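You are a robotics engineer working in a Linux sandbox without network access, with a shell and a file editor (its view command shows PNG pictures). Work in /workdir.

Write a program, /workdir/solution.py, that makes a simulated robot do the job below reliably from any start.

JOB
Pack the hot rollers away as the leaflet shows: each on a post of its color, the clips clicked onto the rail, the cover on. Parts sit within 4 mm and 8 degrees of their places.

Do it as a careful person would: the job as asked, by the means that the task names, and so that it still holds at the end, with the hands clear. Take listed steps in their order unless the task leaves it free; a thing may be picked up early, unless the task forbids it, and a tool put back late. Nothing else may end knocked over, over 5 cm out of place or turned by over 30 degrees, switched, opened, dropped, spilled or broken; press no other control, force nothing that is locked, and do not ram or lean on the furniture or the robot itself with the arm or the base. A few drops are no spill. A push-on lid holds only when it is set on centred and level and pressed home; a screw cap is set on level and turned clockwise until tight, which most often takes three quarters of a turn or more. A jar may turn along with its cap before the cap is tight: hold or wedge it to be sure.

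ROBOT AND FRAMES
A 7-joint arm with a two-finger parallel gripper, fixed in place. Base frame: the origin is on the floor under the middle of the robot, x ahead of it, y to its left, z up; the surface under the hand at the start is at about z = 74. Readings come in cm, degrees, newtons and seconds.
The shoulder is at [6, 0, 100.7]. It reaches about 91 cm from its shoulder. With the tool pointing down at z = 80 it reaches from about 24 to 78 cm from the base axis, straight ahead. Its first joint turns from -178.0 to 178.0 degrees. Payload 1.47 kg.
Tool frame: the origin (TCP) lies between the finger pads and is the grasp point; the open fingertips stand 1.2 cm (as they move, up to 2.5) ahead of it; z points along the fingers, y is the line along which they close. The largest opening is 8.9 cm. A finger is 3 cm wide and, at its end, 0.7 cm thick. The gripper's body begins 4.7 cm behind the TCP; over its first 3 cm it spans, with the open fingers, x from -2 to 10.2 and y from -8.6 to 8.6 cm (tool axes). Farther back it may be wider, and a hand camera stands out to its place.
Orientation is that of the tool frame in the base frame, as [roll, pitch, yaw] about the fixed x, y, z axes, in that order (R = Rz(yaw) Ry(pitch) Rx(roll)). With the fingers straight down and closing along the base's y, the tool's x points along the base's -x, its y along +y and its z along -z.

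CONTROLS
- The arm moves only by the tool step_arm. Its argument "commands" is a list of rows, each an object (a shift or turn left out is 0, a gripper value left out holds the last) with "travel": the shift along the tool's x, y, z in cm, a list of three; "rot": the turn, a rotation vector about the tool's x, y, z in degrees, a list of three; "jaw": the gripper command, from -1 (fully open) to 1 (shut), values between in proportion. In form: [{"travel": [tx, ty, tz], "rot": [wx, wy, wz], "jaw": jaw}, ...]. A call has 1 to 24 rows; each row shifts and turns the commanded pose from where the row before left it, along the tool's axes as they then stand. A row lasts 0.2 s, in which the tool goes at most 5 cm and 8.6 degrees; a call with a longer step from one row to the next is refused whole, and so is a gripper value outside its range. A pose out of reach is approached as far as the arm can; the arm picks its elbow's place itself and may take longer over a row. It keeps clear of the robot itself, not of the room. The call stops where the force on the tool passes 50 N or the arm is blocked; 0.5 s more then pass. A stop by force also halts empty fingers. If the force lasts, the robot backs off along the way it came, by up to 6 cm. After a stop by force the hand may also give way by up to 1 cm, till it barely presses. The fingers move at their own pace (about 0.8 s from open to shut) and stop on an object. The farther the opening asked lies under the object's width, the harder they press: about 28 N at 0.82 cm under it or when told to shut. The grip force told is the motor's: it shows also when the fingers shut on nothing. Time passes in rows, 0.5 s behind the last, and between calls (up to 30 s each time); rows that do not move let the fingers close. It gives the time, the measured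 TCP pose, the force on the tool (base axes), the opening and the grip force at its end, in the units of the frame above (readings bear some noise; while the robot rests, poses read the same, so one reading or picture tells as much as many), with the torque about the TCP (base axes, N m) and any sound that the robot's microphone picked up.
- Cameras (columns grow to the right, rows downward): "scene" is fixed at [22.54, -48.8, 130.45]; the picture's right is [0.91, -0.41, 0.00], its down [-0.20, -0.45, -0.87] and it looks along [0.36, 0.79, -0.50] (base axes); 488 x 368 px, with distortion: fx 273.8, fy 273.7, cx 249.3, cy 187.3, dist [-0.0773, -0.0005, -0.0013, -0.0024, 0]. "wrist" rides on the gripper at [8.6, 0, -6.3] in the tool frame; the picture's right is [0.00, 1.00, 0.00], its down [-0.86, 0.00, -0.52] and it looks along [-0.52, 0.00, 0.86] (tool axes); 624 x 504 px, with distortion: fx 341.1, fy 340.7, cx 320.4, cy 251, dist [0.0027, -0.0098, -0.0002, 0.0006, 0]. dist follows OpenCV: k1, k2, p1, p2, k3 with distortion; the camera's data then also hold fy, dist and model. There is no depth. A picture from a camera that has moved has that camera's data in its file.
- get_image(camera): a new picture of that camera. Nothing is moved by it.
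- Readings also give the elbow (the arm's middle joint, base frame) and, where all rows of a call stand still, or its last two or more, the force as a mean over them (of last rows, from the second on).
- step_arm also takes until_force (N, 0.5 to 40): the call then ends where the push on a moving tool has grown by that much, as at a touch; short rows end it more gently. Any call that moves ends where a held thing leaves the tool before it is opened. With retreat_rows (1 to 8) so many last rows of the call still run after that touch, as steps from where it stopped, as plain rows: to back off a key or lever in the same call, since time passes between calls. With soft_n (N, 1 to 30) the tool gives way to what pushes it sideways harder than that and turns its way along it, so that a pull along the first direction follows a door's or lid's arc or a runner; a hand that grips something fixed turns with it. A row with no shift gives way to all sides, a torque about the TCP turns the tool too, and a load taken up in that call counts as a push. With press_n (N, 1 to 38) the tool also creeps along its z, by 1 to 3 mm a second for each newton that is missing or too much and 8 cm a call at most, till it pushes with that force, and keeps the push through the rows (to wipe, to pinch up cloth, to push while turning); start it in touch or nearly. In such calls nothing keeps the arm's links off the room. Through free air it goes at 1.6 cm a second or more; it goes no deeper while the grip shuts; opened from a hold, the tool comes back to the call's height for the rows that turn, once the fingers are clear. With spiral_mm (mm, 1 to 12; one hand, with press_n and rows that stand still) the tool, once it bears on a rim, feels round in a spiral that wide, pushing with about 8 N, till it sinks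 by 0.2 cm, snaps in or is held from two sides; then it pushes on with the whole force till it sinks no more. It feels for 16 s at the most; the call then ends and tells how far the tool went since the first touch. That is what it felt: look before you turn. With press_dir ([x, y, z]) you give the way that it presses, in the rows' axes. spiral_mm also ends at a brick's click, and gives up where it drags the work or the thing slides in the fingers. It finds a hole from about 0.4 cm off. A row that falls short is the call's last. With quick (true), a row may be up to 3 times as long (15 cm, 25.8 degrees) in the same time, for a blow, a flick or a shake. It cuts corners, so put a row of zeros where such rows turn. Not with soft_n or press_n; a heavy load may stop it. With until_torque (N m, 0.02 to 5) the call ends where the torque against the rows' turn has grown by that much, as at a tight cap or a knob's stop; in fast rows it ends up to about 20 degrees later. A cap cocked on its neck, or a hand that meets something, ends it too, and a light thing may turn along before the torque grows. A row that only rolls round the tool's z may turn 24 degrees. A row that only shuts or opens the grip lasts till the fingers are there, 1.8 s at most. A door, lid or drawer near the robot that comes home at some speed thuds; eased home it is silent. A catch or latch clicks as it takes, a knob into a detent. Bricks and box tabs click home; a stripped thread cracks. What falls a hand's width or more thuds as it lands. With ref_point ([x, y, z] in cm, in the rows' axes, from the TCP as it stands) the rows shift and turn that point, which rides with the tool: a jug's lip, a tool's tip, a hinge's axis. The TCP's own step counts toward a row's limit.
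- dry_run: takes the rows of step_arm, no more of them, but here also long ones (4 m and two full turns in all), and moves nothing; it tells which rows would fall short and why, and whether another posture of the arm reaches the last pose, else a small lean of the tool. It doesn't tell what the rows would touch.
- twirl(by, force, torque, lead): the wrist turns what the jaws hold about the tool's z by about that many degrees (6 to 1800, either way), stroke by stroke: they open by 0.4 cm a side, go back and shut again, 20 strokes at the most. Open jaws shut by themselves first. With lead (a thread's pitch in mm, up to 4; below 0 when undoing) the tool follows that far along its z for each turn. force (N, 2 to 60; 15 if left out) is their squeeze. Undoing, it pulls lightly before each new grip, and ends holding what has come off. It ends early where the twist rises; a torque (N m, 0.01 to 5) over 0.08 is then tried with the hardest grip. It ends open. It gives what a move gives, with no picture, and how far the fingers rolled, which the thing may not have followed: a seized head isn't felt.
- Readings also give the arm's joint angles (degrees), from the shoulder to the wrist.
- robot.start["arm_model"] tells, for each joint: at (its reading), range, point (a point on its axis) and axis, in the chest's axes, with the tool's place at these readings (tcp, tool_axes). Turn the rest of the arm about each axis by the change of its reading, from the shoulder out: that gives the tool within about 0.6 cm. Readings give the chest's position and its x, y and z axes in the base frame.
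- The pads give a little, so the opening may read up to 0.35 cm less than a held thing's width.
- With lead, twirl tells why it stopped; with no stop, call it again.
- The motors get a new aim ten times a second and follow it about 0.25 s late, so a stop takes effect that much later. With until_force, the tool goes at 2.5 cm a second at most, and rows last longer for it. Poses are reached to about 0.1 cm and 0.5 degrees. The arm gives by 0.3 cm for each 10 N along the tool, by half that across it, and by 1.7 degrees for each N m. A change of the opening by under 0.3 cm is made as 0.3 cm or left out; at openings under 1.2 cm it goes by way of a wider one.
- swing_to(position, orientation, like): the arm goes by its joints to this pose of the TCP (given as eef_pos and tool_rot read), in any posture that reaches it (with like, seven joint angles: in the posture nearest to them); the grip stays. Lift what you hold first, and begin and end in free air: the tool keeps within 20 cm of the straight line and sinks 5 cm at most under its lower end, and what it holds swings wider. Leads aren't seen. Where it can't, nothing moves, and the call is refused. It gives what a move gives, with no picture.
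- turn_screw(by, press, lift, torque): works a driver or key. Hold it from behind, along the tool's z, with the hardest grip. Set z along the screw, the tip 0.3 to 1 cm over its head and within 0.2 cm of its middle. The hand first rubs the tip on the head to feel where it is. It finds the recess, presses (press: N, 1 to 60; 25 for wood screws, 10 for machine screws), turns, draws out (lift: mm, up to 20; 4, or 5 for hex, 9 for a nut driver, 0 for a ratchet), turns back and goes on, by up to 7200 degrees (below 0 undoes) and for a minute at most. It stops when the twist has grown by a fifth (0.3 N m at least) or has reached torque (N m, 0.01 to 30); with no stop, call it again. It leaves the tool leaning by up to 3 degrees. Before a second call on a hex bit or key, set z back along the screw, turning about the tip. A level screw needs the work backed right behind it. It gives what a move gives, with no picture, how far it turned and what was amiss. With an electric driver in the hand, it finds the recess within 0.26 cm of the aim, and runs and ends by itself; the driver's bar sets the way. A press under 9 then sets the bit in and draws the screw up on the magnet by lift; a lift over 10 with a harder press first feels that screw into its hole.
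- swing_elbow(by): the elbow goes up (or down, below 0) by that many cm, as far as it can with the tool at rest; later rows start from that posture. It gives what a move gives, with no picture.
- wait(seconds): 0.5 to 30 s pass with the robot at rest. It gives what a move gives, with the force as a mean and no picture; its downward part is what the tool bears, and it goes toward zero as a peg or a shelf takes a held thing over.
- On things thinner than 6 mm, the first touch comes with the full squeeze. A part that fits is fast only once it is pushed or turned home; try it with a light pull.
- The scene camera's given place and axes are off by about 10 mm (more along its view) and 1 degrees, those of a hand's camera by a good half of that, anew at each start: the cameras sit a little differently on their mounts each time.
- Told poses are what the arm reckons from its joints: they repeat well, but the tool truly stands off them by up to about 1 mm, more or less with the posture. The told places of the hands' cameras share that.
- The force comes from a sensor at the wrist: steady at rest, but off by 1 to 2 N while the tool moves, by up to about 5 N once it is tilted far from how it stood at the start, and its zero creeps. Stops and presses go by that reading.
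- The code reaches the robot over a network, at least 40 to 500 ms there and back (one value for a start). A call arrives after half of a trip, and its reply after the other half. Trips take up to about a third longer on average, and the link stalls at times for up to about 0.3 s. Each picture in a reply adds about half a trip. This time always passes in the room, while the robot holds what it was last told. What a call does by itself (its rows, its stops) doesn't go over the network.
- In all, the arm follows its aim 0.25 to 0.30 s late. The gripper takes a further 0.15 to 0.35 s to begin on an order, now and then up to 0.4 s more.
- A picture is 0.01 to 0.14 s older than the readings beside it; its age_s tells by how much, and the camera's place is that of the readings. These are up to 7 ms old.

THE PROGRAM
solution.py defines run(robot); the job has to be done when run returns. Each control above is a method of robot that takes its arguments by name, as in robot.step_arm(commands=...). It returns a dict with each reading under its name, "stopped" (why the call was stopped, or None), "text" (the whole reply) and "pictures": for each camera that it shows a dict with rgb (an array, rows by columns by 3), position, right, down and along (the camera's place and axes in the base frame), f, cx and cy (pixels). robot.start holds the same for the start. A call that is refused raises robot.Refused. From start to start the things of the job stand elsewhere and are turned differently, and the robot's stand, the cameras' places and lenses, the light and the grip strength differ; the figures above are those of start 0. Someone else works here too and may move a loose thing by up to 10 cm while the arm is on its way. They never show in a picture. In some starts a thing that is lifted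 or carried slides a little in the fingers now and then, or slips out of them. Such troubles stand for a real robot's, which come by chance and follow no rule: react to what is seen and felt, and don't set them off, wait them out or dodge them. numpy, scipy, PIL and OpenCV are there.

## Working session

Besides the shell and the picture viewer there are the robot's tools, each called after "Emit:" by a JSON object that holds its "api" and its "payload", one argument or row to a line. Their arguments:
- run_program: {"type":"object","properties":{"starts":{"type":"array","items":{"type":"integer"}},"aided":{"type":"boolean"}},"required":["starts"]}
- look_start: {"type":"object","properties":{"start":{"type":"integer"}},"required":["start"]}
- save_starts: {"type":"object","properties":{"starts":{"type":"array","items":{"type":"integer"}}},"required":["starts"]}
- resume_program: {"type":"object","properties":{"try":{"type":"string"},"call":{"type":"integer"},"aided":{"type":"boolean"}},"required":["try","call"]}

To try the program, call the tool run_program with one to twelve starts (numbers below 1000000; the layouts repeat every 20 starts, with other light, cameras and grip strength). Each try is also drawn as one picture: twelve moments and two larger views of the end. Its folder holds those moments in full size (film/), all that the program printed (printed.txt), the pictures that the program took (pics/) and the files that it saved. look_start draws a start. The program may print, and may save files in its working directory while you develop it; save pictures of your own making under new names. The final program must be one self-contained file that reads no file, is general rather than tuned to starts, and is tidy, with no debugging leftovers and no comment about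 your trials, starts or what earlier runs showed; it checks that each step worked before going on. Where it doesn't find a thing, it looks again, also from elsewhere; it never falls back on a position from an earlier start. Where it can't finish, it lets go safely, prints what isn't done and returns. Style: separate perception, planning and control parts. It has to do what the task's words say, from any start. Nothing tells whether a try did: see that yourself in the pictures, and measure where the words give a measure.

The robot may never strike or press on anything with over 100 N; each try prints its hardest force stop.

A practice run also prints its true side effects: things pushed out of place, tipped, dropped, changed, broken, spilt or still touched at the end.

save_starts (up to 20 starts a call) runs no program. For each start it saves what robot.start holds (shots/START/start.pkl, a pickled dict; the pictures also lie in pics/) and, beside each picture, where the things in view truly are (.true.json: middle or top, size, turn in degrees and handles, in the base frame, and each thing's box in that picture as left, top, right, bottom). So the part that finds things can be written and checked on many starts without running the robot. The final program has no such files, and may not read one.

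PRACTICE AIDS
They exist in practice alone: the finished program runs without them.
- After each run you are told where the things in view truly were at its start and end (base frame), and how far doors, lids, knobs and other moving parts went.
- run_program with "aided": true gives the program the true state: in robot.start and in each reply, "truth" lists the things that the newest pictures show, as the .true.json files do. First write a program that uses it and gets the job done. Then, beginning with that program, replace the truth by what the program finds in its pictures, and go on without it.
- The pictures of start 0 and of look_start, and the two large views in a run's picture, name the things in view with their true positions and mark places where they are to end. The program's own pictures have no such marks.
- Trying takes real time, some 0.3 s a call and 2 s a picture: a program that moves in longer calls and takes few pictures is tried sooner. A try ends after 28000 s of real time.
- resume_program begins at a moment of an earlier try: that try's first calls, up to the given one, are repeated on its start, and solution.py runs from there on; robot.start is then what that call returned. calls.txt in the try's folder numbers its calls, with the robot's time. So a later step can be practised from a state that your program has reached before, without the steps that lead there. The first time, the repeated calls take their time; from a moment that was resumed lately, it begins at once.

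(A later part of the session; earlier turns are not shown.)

```bash
cd /workdir; cat dev/dbg.py; for s in 26 28; do echo "== $s"; grep -v -e 'locate' -e '  new ' -e 'heater p' -e 'step_arm  ' runs/012_start$s/log.txt | cut -c1-170 | grep -i -e mishap -e noway -e 'False' -e refus -e stopped -e slip | head -30; done
```

```text
# ---- debug wrapper (development only) ----
import pickle as _pk, time as _tm, traceback as _tb, os as _os
np.set_printoptions(suppress=True, precision=2, linewidth=200)
_LOG = open('log.txt', 'w'); _S = dict(n=0, calls=0, truth=[], job=None, clock=0, t0=_tm.time(), rec=0)
_os.makedirs('d', exist_ok=True)
def _log(*a):
    if _tm.process_time() > 1200: raise SystemError('cpu watchdog')
    print('[%d %.0fs]' % (_S['calls'], _S['clock']), *a, file=_LOG, flush=True)
_NAMES = {'purple roller': 'large purple roller', 'teal roller': 'medium teal roller', 'pink roller': 'small pink roller', 'clip': 'claw clip', 'cover': 'clear cover'}
def _desc(kind, pose, truth=None):
    p = pose((0, 0, -3.65)) if kind is COVER else pose.p
    s = '%s %s tilt%.0f' % (kind.name[:6], p, angle(pose.R[:, 2], Z))
    c = [t for t in (truth or _S['truth']) if t['name'] == _NAMES[kind.name]]
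    if c:
        t = min(c, key=lambda t: np.linalg.norm(p - t['centre'])); s += ' err%s T%s' % (p - t['centre'], t['tilt'])
    return s
class _Robot:
    def __init__(s, r): s._r = r; s.start = r.start; s.Refused = r.Refused
    def __getattr__(s, name):
        f = getattr(s._r, name)
        def g(**k):
            _S['calls'] += 1
            if _S['calls'] > 1900 or _tm.time() - _S['t0'] > 3300: raise SystemError('watchdog')
            try: r = f(**k)
            except s.Refused as e: _S['refused'] = _S['calls']; _log('REFUSED', name, e, k if name != 'swing_to' else (np.round(k['position']), np.round(k['like']), 'from', _S['job'].arm.pose.p, _S['job'].arm.joints.round())); raise
            if name == 'get_image':
                if 'truth' in r: _S['truth'] = r['truth']
                _S['n'] += 1; sh = r['pictures'][k['camera']]; sh['_n'] = _S['n']
                _pk.dump((dict(sh, rgb=cv2.imencode('.png', np.ascontiguousarray(sh['rgb']))[1]), r.get('truth')), open('d/p%03d.pkl' % _S['n'], 'wb'))
            else:
                _S['clock'] = r['clock']
                extra = {a: b for a, b in r.items() if a in ('heard', 'stops so far') or 'reach' in a}
                if name == 'step_arm' and (_S.get('refused', -9) > _S['calls'] - 5 or k.get('until_force') or k.get('press_n') or 'jaw' in k['commands'][0]) or r['stopped'] or extra:
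                    _log('   ', name, k.get('until_force', ''), np.array(r['eef_pos']), 'F', np.array(r['force']), 'w', r['width'], (r['stopped'] or '')[:17 if not k.get('press_n') else 300], extra or '', r['text'][:600] if k.get('press_n') else '')
                if name == 'swing_to':
                    dq = np.abs(np.array(r['joint angles']) - k['like'])
                    if dq.max() > 15: _log('    posture off', np.round(k['like']), np.round(r['joint angles']))
            return r
        return g
def _P(p): return (p.R, p.p)
def _snap(tag, pictures, **more):
    j = _S['job']; sc = j.scene; _S['rec'] += 1
    d = dict(tag=tag, pics=[(p.n, p.state) for p in pictures], mount=_P(j.mount), joints=j.arm.joints, tool=_P(j.arm.pose), opening=j.arm.opening, **more)
    if sc: d.update(bench=_P(sc.bench), heater=_P(sc.heater), loose=[(t.kind.name, _P(t.pose)) for t in sc.loose], packed=[(k.name, n, _P(p)) for (k, n), p in sc.packed.items()])
    _pk.dump(d, open('d/r%03d_%s.pkl' % (_S['rec'], tag), 'wb')); return 'r%03d' % _S['rec']
def _wrap(owner, name, before=None, after=None):
    f = getattr(owner, name) if owner else globals()[name]
    def g(*a, **k):
        b = before(*a, **k) if before else None; t = _tm.process_time()
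        r = f(*a, **k)
        if after: after(r, b, _tm.process_time() - t, *a, **k)
        return r
    setattr(owner, name, g) if owner else globals().__setitem__(name, g)
def _look(r, b, dt, j, past_load=False):
    r.n = _S['n']; r.truth = _S['truth']; r.state = (_P(j.arm.pose), j.arm.opening, (j.load.kind.name, _P(j.load.hold)) if j.load else None)
_wrap(Job, 'look', after=_look)
_wrap(None, 'calibrate', lambda ps: _snap('cal', ps), lambda r, b, dt, ps: _log(b, 'calibrate', r and (r[0].p, Pose().rotation_to(r[0]), r[1].p, np.degrees(np.arctan2(r[1].R[1, 0], r[1].R[0, 0])).round(2)), '%.1fs' % dt))
def _scan(r, b, dt, sc, ps, low, high):
    truth = [t for p in ps for t in p.truth]; new = [t for t in sc.loose if t not in b[1]]; gone = [t for t in b[1] if t not in sc.loose]
    _log(b[0], 'scan %.1fs' % dt, 'loose', [sum(t.kind is k for t in sc.loose) for k in LEAFLET_ORDER], 'gone', [_desc(t.kind, t.pose) for t in gone])
    for t in new: _log('      new', _desc(t.kind, t.pose, truth))
_wrap(None, 'scan', lambda sc, ps, low, high: (_snap('scan', ps, low=low, high=high), list(sc.loose)), _scan)
_wrap(None, 'refine_mount', after=lambda r, b, dt, *a: _log('refine', r[0].p, Pose().rotation_to(r[0]), r[1].p, np.degrees(np.arctan2(r[1].R[1, 0], r[1].R[0, 0])).round(2)))
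_wrap(Job, 'inspect', after=lambda r, b, dt, j, t: _log('inspect', bool(r), _desc(t.kind, t.pose)))
def _transfer(r, b, dt, pl, t, joints, aims=None):
    if pl is _S['job'].planner: _log(b, 'transfer %.1fs' % dt, r and ('aim', r[1], 'w', r[0].grip.width, 'lean', round(angle(r[0].grip.pose.R[:, 2], -Z)), 'tilt', round(tilt_of(r[0].hover.pose)), 'open', r[0].opening, r[0].hover.joints.round()))
_wrap(Planner, 'transfer', lambda pl, t, *a, **k: pl is _S['job'].planner and _snap('plan', [], thing=pl.scene.loose.index(t)), _transfer)
def _held(r, b, dt, kind, hold, tool, pic):
    _log(b, 'held p%d %.2f n%d' % (pic.n, r.score, r.count), 'moved', r.pose.p - hold.p, hold.R @ hold.rotation_to(r.pose), _desc(kind, tool @ r.pose), '%.1fs' % dt)
_wrap(None, 'fit_held', lambda kind, hold, tool, pic: _snap('held', [pic], kind=kind.name, hold=_P(hold)), _held)
_wrap(None, 'fit_heater', after=lambda r, b, dt, sc, ps, *a, **k: _log('  heater p%d %.2f n%d' % (ps[-1].n, r.score, r.count), r.pose.p, np.degrees(np.arctan2(r.pose.R[1, 0], r.pose.R[0, 0])).round(2)))
_fit_edges = fit_edges
def fit_edges(*a, **k):
    _FITS.append(_fit_edges(*a, **k)); return _FITS[-1]
_FITS = []
_wrap(None, 'is_seated', lambda sc, k, s, ps: (_FITS.clear(), _snap('seated', ps, kind=k.name, seat=s))[1], lambda r, b, dt, sc, k, s, ps: _log(b, 'seated', r, s, '%.2f n%d' % (_FITS[0].score, _FITS[0].count), (_FITS[-1].pose if k is COVER else sc.heater).local(_FITS[0].pose.p) - k.seats[s].p, _desc(k, _FITS[0].pose)))
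_wrap(None, 'locate', after=lambda r, b, dt, k, *a: _log('        locate', r and ('%.2f n%d' % (r.score, r.count), _desc(k, r.pose)), '%.1fs' % dt))
_wrap(Job, 'insert', lambda j, p, s: _log('insert seat', p.seat, 'shift', s, 'target', (p.pose @ j.load.hold.inverse()).p, 'tilt', round(tilt_of(p.hover.pose))), lambda r, b, dt, *a: _log('insert ->', r))
_wrap(Job, 'set_down', lambda j, p: _log('set down', _desc(j.load.kind, p.pose), 'target', (p.pose @ j.load.hold.inverse()).p, 'tilt', round(tilt_of(p.hover.pose))))
_wrap(Job, 'pick', lambda j, t, p, ps: _log(_snap('pick', ps, thing=j.scene.loose.index(t)), 'pick', (t.pose @ p.offset).p))
_wrap(Job, '__init__', lambda j, r: _S.update(job=j))
_wrap(Job, 'let_go', lambda j: _log('LET GO', _tb.format_exc().strip().split('\n')[-1]))
_wrap(None, 'refind_heater', lambda sc, ps: _snap('refind', ps), lambda r, b, dt, *a: _log(b, 'REFIND %.2f n%d' % (r.score, r.count), r.pose.p))
TIME_BUDGET = 2400
_run = run
def run(robot):
    _pk.dump({k: v for k, v in robot.start.items()}, open('d/start.pkl', 'wb'))
    try: _run(_Robot(robot))
    finally: _log('end: pictures', _S['n'], 'real %.0fs' % (_tm.time() - _S['t0']), 'cpu %.0fs' % _tm.process_time(), __import__('resource').getrusage(0).ru_maxrss // 1024, 'MB')
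== 26
[58 106s]     step_arm 6 [22.88 54.03 84.63] F [0.2 0.2 0. ] w 3.56 stopped in row 11  
[82 153s]     step_arm 6 [17.17 54.54 84.44] F [-0.7 -0.6 -0.8] w 3.59 stopped in row 13  
[103 197s]     step_arm 6 [31.47 54.04 84.71] F [0.  0.  0.6] w 2.92 stopped in row 13  
[125 243s]     step_arm 6 [31.52 48.64 84.67] F [ 0.1 -0.2  0.7] w 3.0 stopped in row 11  
[148 288s]     step_arm 6 [26.8  48.72 84.52] F [-0.7 -1.4 -0.5] w 2.27 stopped in row 13  
[171 332s]     step_arm 6 [21.21 48.44 84.69] F [-0.3  0.1  0.5] w 2.27 stopped in row 11  
[194 378s]     step_arm 6 [16.61 48.59 84.71] F [-0.2 -0.3 -0.1] w 2.27 stopped in row 11  
[215 418s]     step_arm 4 [44.79 36.77 78.52] F [0.  0.2 0. ] w 1.81 stopped in row 12  
[257 500s]     step_arm 6 [32.5  43.47 82.75] F [-0.3 -0.5  0.7] w 2.19 stopped in row 11  
[258 502s]     step_arm 12 [32.47 43.43 82.62] F [-1.9 -2.4  1.4] w 2.19 stopped in row 7: {'heard': 'snap'} 
[280 545s]     step_arm 4 [47.86 31.03 77.98] F [-0.9 -2.9 -0.1] w 2.27 stopped in row 10  
[302 585s]     step_arm 6 [15.57 43.46 82.76] F [-0.3 -0.2  1. ] w 2.24 stopped in row 7:  
[303 587s]     step_arm 12 [15.55 43.42 82.67] F [-2.  -1.6 -0.5] w 2.24 stopped in row 7: {'heard': 'snap'} 
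[326 633s]     step_arm 4 [44.78 32.74 77.8 ] F [-0.5 -0.2  3.1] w 2.27 stopped in row 10  
[347 673s]     step_arm 6 [29.6  43.45 82.73] F [-0.5 -0.3  0.9] w 2.24 stopped in row 10  
[348 675s]     step_arm 12 [29.58 43.45 82.61] F [-1.5 -2.1  1.9] w 2.24 stopped in row 7: {'heard': 'snap'} 
[372 725s]     step_arm 4 [46.38 30.75 78.47] F [-0.2 -1.9  1.1] w 2.27 stopped in row 6:  
[393 766s]     step_arm 6 [18.49 43.46 82.73] F [-0.5 -0.3  0.6] w 2.19 stopped in row 10  
[394 768s]     step_arm 12 [18.42 43.44 82.61] F [-0.8 -0.8 -1.7] w 2.19 stopped in row 8: {'heard': 'snap'} 
[410 800s] LET GO <run_path>.Mishap: the fingers closed to 0.0 cm
[430 840s]     step_arm 4 [46.93 32.64 77.83] F [-0.4  0.   0.2] w 2.27 stopped in row 11  
[452 884s]     step_arm 4 [48.14 30.63 77.75] F [-0.2 -3.4 -0.3] w 2.27 stopped in row 10  
[474 923s]     step_arm 6 [21.25 43.49 82.8 ] F [-0.2 -0.5  0.2] w 2.19 stopped in row 8:  
[475 925s]     step_arm 12 [21.25 43.49 82.8 ] F [-0.5 -0.6  0.7] w 2.19 stopped in row 7:  
[476 928s]     step_arm 24 [21.24 43.44 82.67] F [-1.7 -3.2  2.5] w 2.19 stopped in row 13 {'heard': 'snap'} 
[499 971s]     step_arm 4 [48.5  31.33 77.75] F [-1.2 -3.7 -0.9] w 2.27 stopped in row 9:  
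[519 1006s]     step_arm 6 [24.   43.48 82.8 ] F [-0.5  0.   0.4] w 2.19 stopped in row 10  
[520 1008s]     step_arm 12 [23.96 43.45 82.68] F [-1.3 -1.9  1.7] w 2.19 stopped in row 9: {'heard': 'snap'} 
[530 1023s] inspect False clip [38.61 55.17 75.82] tilt90 err[0.31 7.77 0.02] T90
[548 1069s]     step_arm 4 [47.78 33.11 78.27] F [-0.3  0.1 -0.2] w 3.59 stopped in row 11  
== 28
[57 96s]     step_arm 6 [63.59 42.19 84.67] F [-0.7 -0.3  0. ] w 3.67 stopped in row 12  
[81 145s]     step_arm 6 [63.79 48.2  84.66] F [-0.3  0.   0.7] w 3.64 stopped in row 12  
[104 192s]     step_arm 6 [58.64 33.62 84.66] F [-0.3 -0.3  0.4] w 2.91 stopped in row 12  
[125 236s]     step_arm 6 [63.96 33.67 84.75] F [ 0.  -0.4  0.2] w 3.0 stopped in row 12  
[149 283s]     step_arm 6 [58.4  38.84 84.7 ] F [-1.  -0.7  0.4] w 2.24 stopped in row 10  
[171 327s]     step_arm 6 [58.39 43.9  84.71] F [-0.3 -0.4 -0.1] w 2.32 stopped in row 10  
[194 369s]     step_arm 6 [58.1  48.82 89.09] F [-0.1 -0.1 -0.6] w 2.32 stopped in row 10  
[195 371s] insert -> False
[200 381s]     step_arm 6 [58.04 48.79 84.73] F [-0.3  0.   0.1] w 2.32 stopped in row 13  
[224 431s]     step_arm 4 [40.31 34.93 77.58] F [-0.7  0.1 -0.2] w 2.27 stopped in row 11  
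[246 476s]     step_arm 6 [53.39 32.67 82.78] F [-0.6 -0.6  0.6] w 2.21 stopped in row 11  
[247 479s]     step_arm 12 [53.38 32.67 82.67] F [ 0.1 -0.3  0.4] w 2.21 stopped in row 10 {'heard': 'snap'} 
[269 520s]     step_arm 4 [52.63 14.27 77.79] F [-0.1 -0.2  0.4] w 2.27 stopped in row 10  
[287 550s] REFUSED swing_to it found no way there; nothing moved (array([40., 34., 89.]), array([ 62.,   3.,   0., 141., -94.,  50., -42.]), 'from', array([51.61, 14.79, 
[295 569s]     step_arm 4 [40.31 34.14 77.69] F [-0.5  0.1  0.7] w 2.27 stopped in row 10  
[316 613s]     step_arm 6 [53.34 35.5  82.72] F [ 0.1 -0.7  0.4] w 2.21 stopped in row 10  
[317 616s]     step_arm 12 [53.4 35.5 82.6] F [ 0.6 -1.  -0.5] w 2.21 stopped in row 10 {'heard': 'snap'} 
[338 656s]     step_arm 4 [52.75 14.34 78.56] F [-0.2 -0.1 -0.1] w 2.27 stopped in row 11  
[361 704s]     step_arm 4 [53.69 12.34 77.6 ] F [ 0.   0.2 -0.2] w 2.27 stopped in row 10  
[382 740s]     step_arm 6 [53.4  38.18 82.8 ] F [-0.5  0.   0.6] w 2.21 stopped in row 10  
[383 742s]     step_arm 12 [53.38 38.18 82.67] F [0.  0.6 0.4] w 2.21 stopped in row 10 {'heard': 'snap'} 
[405 787s]     step_arm 4 [40.47 35.02 77.6 ] F [-0.4 -0.3  0.5] w 2.27 stopped in row 10  
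[427 832s]     step_arm 6 [53.32 41.09 82.72] F [ 0.7 -0.2  1. ] w 2.21 stopped in row 10  
[428 835s]     step_arm 12 [53.37 41.06 82.63] F [2.7 0.2 0.3] w 2.21 stopped in row 10 {'heard': 'snap'} 
[452 882s]     step_arm 4 [52.37 13.73 78.23] F [ 0.   0.  -0.3] w 2.27 stopped in row 9:  
[475 936s]     step_arm 4 [40.42 35.01 77.73] F [-0.7  0.1 -0.1] w 2.27 stopped in row 9:  
[497 983s]     step_arm 6 [53.35 43.83 82.63] F [0.1 0.9 0. ] w 2.21 stopped in row 12 {'heard': 'snap'} 
[527 1038s]     step_arm 4 [52.15 12.15 78.16] F [-0.4 -0.5 -0.1] w 2.24 stopped in row 9:  
[549 1080s]     step_arm 6 [53.34 46.69 82.63] F [-1.3  1.4 -1.4] w 2.21 stopped in row 11 {'heard': 'snap'} 
[571 1126s]     step_arm 4 [52.85 17.74 78.02] F [-0.5  0.   0.2] w 2.27 stopped in row 9:  
```

```bash
cd /workdir; cat dev/src/60_job.py
```

```text
# ======================================================================================
# The job
# ======================================================================================

class Unfinished(Exception):
    """The job cannot be finished."""


TIME_BUDGET = 3600  # seconds after which no new attempt is begun
SURVEY_TARGETS = [(30, -9), (31, 10), (3, -15), (-33, 0)]
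TABLE_LOW, TABLE_HIGH = np.array([-58.0, -24.0]), np.array([62.0, 30.0])


class Job:
    def __init__(self, robot):
        self.start = robot.start
        self.arm = Arm(robot)
        self.planner = Planner(Kinematics(robot.start), None)
        self.told_camera = self.arm.pose.inverse() @ Picture(robot.start["pictures"]["wrist"]).told
        self.mount = Pose()
        self.scene = None
        self.load = None

    def run(self):
        self.survey()
        for _ in range(4):
            for kind in LEAFLET_ORDER[:-1]:
                self.pack(kind)
            if self.check_packed():
                return self.pack(COVER)
        raise Unfinished("parts do not stay in their places")

    def survey(self):
        pictures = self.find_heater()
        overview = self.overview()
        self.mount, heater = refine_mount(pictures + overview, self.mount, self.scene.heater)
        self.scene.bench = self.scene.heater = heater
        self.take_stock(overview)

    def missing(self):
        counts = [(kind, len(self.scene.free_seats(kind)) if self.scene else len(kind.seats))
                  for kind in LEAFLET_ORDER]
        return ", ".join(f"{count} x {kind.name}" for kind, count in counts if count)

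    # ---- moving and looking ----

    def travel(self, stop, insist=False):
        """Goes to a stop by a free way. False if there is none."""
        route = self.planner.route(self.arm.stop, stop, self.arm.opening, self.load)
        if route and self.follow(route, insist):
            return True
        self.planner.shunned.append(stop)
        return False

    def follow(self, route, insist):
        """Swings along a route. To `insist` is to go row by row where a swing is refused."""
        for waypoint in route:
            for hop in self.planner.hops(self.arm.stop, waypoint):
                try:
                    arrived = self.arm.swing(hop)
                except NoWay:
                    way = self.planner.kinematics.poses(np.linspace(self.arm.joints, hop.joints, 5)[1:-1])
                    if not (insist and all(map(self.arm.slide, [*way, hop.pose]))):
                        self.check_hold()
                        return False
                    arrived = True
                self.check_hold()
                if not arrived:
                    raise Mishap("a swing was cut short")
        return True

    def check_hold(self):
        """Notices a part that has slipped out; it is first looked for under the hand."""
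        if self.load and self.arm.opening < self.load.grip.width - 0.9:
            kind, pose, self.load = self.load.kind, self.arm.pose @ self.load.hold, None
            self.scene.loose.append(Thing(kind, settled(kind, pose, self.scene.bench.p[2]), setbacks=-3))
            raise Mishap("it has slipped out")

    def look(self, past_load=False):
        hand = [(Hand.at(self.arm.opening).front, self.arm.pose)]
        if past_load and self.load:
            hand.append((self.load.kind.mark, self.arm.pose @ self.load.hold))
        veiled = bool(self.load and self.load.kind is COVER or self.scene and not self.scene.free_seats(COVER))
        return Picture(self.arm.shoot("wrist"), self.mount, hand, veiled)

    def look_around(self, target, distance, count, facings=None):
        """Pictures of a point from different sides."""
        if not self.load:
            self.arm.open_to(8.9)
        pictures = []
        for facing in facings or [None] * count:
            stops = itertools.chain.from_iterable(
                self.planner.views(target, distance + more, self.told_camera @ self.mount, pictures,
                                   self.arm.joints, self.arm.opening, self.load, facing)
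                for more in (0, 6, 14, 24))
            if any(map(self.travel, itertools.islice(stops, 6))):
                pictures.append(self.look(past_load=True))
        if not pictures:
            raise Mishap("no place to look from")
        return pictures

    # ---- finding things ----

    def find_heater(self):
        """Finds the heater, and with its help the true place of the hand's camera."""
        shoulder = self.planner.kinematics.shoulder
        score, guess = max((spot_heater(Picture(shot)) for shot in self.start["pictures"].values()),
                           key=lambda found: found[0])
        aim = (guess if score > 0.7 else self.arm.pose).p - shoulder
        bearing = np.degrees(np.arctan2(aim[1], aim[0]))
        self.arm.rise(max(0.0, BOARD_HEIGHT + 34 - self.arm.pose.p[2]))
        for side in (0, 25, -25, 50, -50, 5, 75, -75, 100, -100):
            self.follow([self.planner.lookout(np.clip(bearing + side, -100, 100), self.arm.joints)], insist=True)
            picture = self.look()
            score, guess = spot_heater(picture)
            if score < 0.7:
                continue
            guess = fit_heater(Scene(guess), [picture], reaches=(6, 4, 3, 2)).pose
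            self.scene = self.planner.scene = Scene(guess)
            facing = np.degrees(np.arctan2(guess.R[1, 0], guess.R[0, 0]))
            pictures = self.look_around(guess((0, 1, DECK)), 27, 5, [facing + a for a in (0, 70, 140, 210, 290)])
            if found := calibrate(pictures):
                self.mount, heater = found
                self.scene = self.planner.scene = Scene(heater)
                return pictures
            self.travel(self.planner.lookout(bearing, self.arm.joints), insist=True)
        raise Unfinished("the heater was not found")

    def update_heater(self, pictures):
        """Corrects the heater's pose; searches for it anew if it is not where it was."""
        fit = fit_heater(self.scene, pictures)
        if not heater_found(fit):
            fit = refind_heater(self.scene, pictures)
        if heater_found(fit):
            self.scene.heater = Pose(axes_from(Z, fit.pose.R[:, 0]), (*fit.pose.p[:2], self.scene.bench.p[2]))
        return heater_found(fit)

    def view_heater(self):
        for distance in (25, 36, 30):
            pictures = self.look_around(self.scene.heater((0, -1.5, DECK + 2)), distance, 3)
            if self.update_heater(pictures):
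                return pictures
        raise Mishap("the heater is not to be seen")

    def overview(self, distance=32, wide=False):
        """Pictures of the whole bench."""
        pictures = self.view_heater()
        for x, y in SURVEY_TARGETS + [(50, 0), (-20, -14)] * wide:
            pictures += self.look_around(self.scene.bench((x, y, 2)), distance, 2 + wide)
        return pictures

    def take_stock(self, pictures):
        """Lists the loose things anew."""
        self.scene.loose = []
        scan(self.scene, pictures, TABLE_LOW, TABLE_HIGH)
        self.scene.surveyed = any(thing.kind is COVER for thing in self.scene.loose)

    def inspect(self, thing):
        """Measures a thing and its neighbours from close by. None if it is not there."""
        scene, kind = self.scene, thing.kind
        pictures = self.look_around(thing.pose.p, 22, 3)
        fit = locate(kind, thing.pose, pictures, scene.screens(without=thing))
        if convincing(kind, fit):
            thing.pose = scene.on_floor(kind, fit.pose)
        else:
            scene.loose.remove(thing)
        place = scene.bench.local(thing.pose.p)[:2]
        scan(scene, pictures, np.maximum(place - 13, TABLE_LOW), np.minimum(place + 13, TABLE_HIGH))
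        return pictures if thing in scene.loose else None

    def check_packed(self, entries=None):
        """Looks at packed parts from several sides; those that are not seated count as loose again."""
        doubtful, pictures = list(entries or self.scene.packed), []
        for _ in range(2):
            pictures = self.view_heater()
            doubtful = [entry for entry in doubtful if not is_seated(self.scene, *entry, pictures)]
            if not doubtful:
                return True
        for entry in doubtful:
            del self.scene.packed[entry]
        middle = self.scene.bench.local(self.scene.heater.p)[:2]
        scan(self.scene, pictures, middle - 16, middle + 16)
        return False

    # ---- handling ----

    def pack(self, kind):
        """Fills all seats of a kind."""
        searches = 0
        for _ in range(5 * len(kind.seats) + 10):
            if not self.scene.free_seats(kind):
                return
            if self.arm.clock > TIME_BUDGET:
                raise Unfinished("it takes too long")
            self.planner.shunned = []
            try:
                things = [thing for thing in self.scene.loose if thing.kind is kind]
                if things:
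                    self.advance(min(things, key=self.hardship))
                elif searches < 3:
                    self.take_stock(self.overview(distance=(32, 27, 38)[searches], wide=searches > 0))
                    searches = searches + 1 if all(thing.kind is not kind for thing in self.scene.loose) else 0
                else:
                    raise Unfinished(f"no further {kind.name} was found")
            except Mishap as mishap:
                print(f"{kind.name}: {mishap}; looking again")
                self.let_go()
        if self.scene.free_seats(kind):
            raise Unfinished(f"too many attempts at a {kind.name}")

    def hardship(self, thing):
        """Things that stand upright, in the clear and near the hand are taken first."""
        room = distance_to(self.scene.solids(without=thing)[1:], thing.pose.p[None], 8)[0]
        return (2 * thing.setbacks + 3 * (thing.pose.R[2, 2] < 0.9) - room / 4
                + np.linalg.norm(thing.pose.p - self.arm.pose.p) / 50)

    def advance(self, thing):
        """Brings a thing to its seat, or at least to where it can be taken better."""
        pictures = self.inspect(thing)
        if pictures is None:
            return
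        thing.setbacks = max(thing.setbacks, 0) + 1
        if plan := self.planner.transfer(thing, self.arm.joints):
            self.pick(thing, plan[0], pictures)
            return self.put(plan[1])
        rivals = [other for other in self.scene.loose if other.kind is thing.kind]
        if min(other.setbacks for other in rivals) > 0:
            self.make_room(thing)

    def make_room(self, thing):
        """Moves the nearest neighbour that can be taken to a free spot."""
        gaps = [(np.linalg.norm(other.pose.p - thing.pose.p), other) for other in self.scene.loose
                if other is not thing]
        for gap, other in sorted(gaps, key=lambda entry: entry[0]):
            if gap < 16 and (pictures := self.inspect(other)) \
                    and (plan := self.planner.transfer(other, self.arm.joints, (STAND, LAY))):
                self.pick(other, plan[0], pictures)
                return self.put(plan[1])
        raise Mishap("the hand cannot get at it")

    def pick(self, thing, pick, pictures):
        arm, kind = self.arm, thing.kind
        thing.misses.append(pick.hover.pose)
        if not self.travel(pick.hover, insist=True):
            raise Mishap("there is no free way to it")
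        arm.open_to(pick.opening)
        picture, screens = self.look(), self.scene.screens(without=thing)
        last_look = fit_part(kind, thing.pose, [picture], screens)
        shift = np.linalg.norm(np.diff(picture.project(np.array([thing.pose.p, last_look.pose.p])), axis=0))
        if last_look.count >= 25 and (last_look.score < 0.35 or shift > 5):
            thing.misses.pop()
            raise Mishap("it is no longer where it was")
        fit = fit_part(kind, thing.pose, [*pictures, picture], screens, reaches=(3, 2))
        thing.pose = self.scene.on_floor(kind, fit.pose)
        grasp = thing.pose @ pick.offset
        if not arm.slide(grasp, step=0.5, force=6) and arm.pose.gap_to(grasp)[0] > 0.35:
            raise Mishap("the fingers met something on the way down")
        off = Pose(turn(Y, grasp.rotation_to(arm.pose)[1]), grasp.local(arm.pose.p) * [1, 0, 1])
        arm.close()
        least = pick.grip.width if pick.grip.square else np.ptp(kind.mark.corners[:, 0])
        if not least - 0.45 < arm.opening < pick.grip.width + 0.45:
            width = arm.opening
            arm.open_to(pick.opening)
            raise Mishap(f"the fingers closed to {width:.1f} cm")
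        self.scene.loose.remove(thing)
        self.load = Load(kind, replace(pick.grip, width=arm.opening), (pick.grip.pose @ off).inverse())
        arm.slide(over(grasp, LIFT), step=1.5)
        self.check_hold()

    def put(self, aim):
        """Brings the load to the aim, or to the next best if that cannot be done."""
        for aim in range(aim, LAY + 1):
            shifts = [np.zeros(3)] * 2 + self.load.kind.retries if aim == SEAT else [np.zeros(3)]
            for shift in shifts:
                place = self.line_up(aim)
                if place is None:
                    break
                if aim != SEAT:
                    return self.set_down(place)
                if self.insert(place, shift):
                    return
        raise Mishap("there is no place to put it")

    def line_up(self, aim):
        """Hovers over the best place, having seen how the load sits and where the heater is."""
        arm, load = self.arm, self.load
        reached = None
        for _ in range(6):
            place = self.planner.place(load, aim, arm.joints)
            if place is None:
                return None
            reached = place if self.travel(place.hover, insist=True) else None
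            if not reached:
                continue
            planned = place.pose @ load.hold.inverse()
            fit = fit_held(load.kind, load.hold, arm.pose, picture := self.look())
            if fit.score > 0.35:
                load.hold = fit.pose
            if aim == SEAT:
                before = self.scene.heater
                picture.hand.append((load.kind.mark, arm.pose @ load.hold))
                if not self.update_heater([picture]):
                    self.view_heater()
                    reached = place if self.travel(place.hover, insist=True) else None
                place.pose = self.scene.heater @ before.inverse() @ place.pose
            distance, degrees = planned.gap_to(place.pose @ load.hold.inverse())
            if reached and distance < 0.35 and degrees < 4:
                return place
            if distance > 1.5 or degrees > 12:
                reached = None
        return reached

    def insert(self, place, shift):
        """Lowers the load into a seat and lets go there. False if it does not go in."""
        arm, kind = self.arm, self.load.kind
        target = (place.pose @ self.load.hold.inverse()).shifted(self.scene.heater.R @ shift)
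        hover = target.shifted(kind.hover * Z)
        arm.slide(target.shifted((kind.hover - 1) * Z))
        arm.sounds = ""
        height = arm.lower(target, force=6, beyond=0.8)
        self.check_hold()
        if height > kind.caught or kind.clicks and not self.click_home(target):
            arm.slide(hover, step=1.0)
            self.check_hold()
            return False
        self.release()
        arm.slide(hover, step=1.0)
        self.scene.packed[kind, place.seat] = self.scene.heater.inverse() @ place.pose
        if kind is COVER or not is_seated(self.scene, kind, place.seat, [self.look()]):
            self.check_packed([(kind, place.seat)])
        return True

    def click_home(self, target):
        """Presses harder and harder till the load is heard to snap in."""
        for force in (12, 24, 36):
            if not self.arm.heard_snap():
                self.arm.lower(target, force, beyond=1.7)
        return self.arm.heard_snap()

    def set_down(self, place):
        arm, kind = self.arm, self.load.kind
        target = place.pose @ self.load.hold.inverse()
        arm.lower(target, force=4, beyond=0.6)
        self.check_hold()
        self.release()
        arm.slide(over(target, LIFT), step=1.0)
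        self.scene.loose.append(Thing(kind, settled(kind, place.pose, self.scene.bench.p[2])))

    def release(self):
        self.load = None
        self.arm.open_to(self.arm.opening + RELEASE_PLAY)

    def let_go(self):
        """After a mishap: puts down what is held and takes the hand up out of the way."""
        try:
            if self.load:
                self.put(STAND)
        except Mishap:
            if self.load:
                self.arm.slide(self.arm.pose.shifted(-40 * Z), step=0.3, force=4)
                self.release()
        top = self.scene.bench.p[2] + 13 if self.scene else BOARD_HEIGHT + 30
        if self.arm.pose.p[2] < top:
            self.arm.rise(min(top - self.arm.pose.p[2], LIFT + 2))


def run(robot):
    job = Job(robot)
    try:
        job.run()
        print("The rollers and clips are packed and the cover is on.")
    except (Unfinished, Mishap) as reason:
        job.let_go()
        print(f"Stopped: {reason}. Not packed: {job.missing()}.")
```

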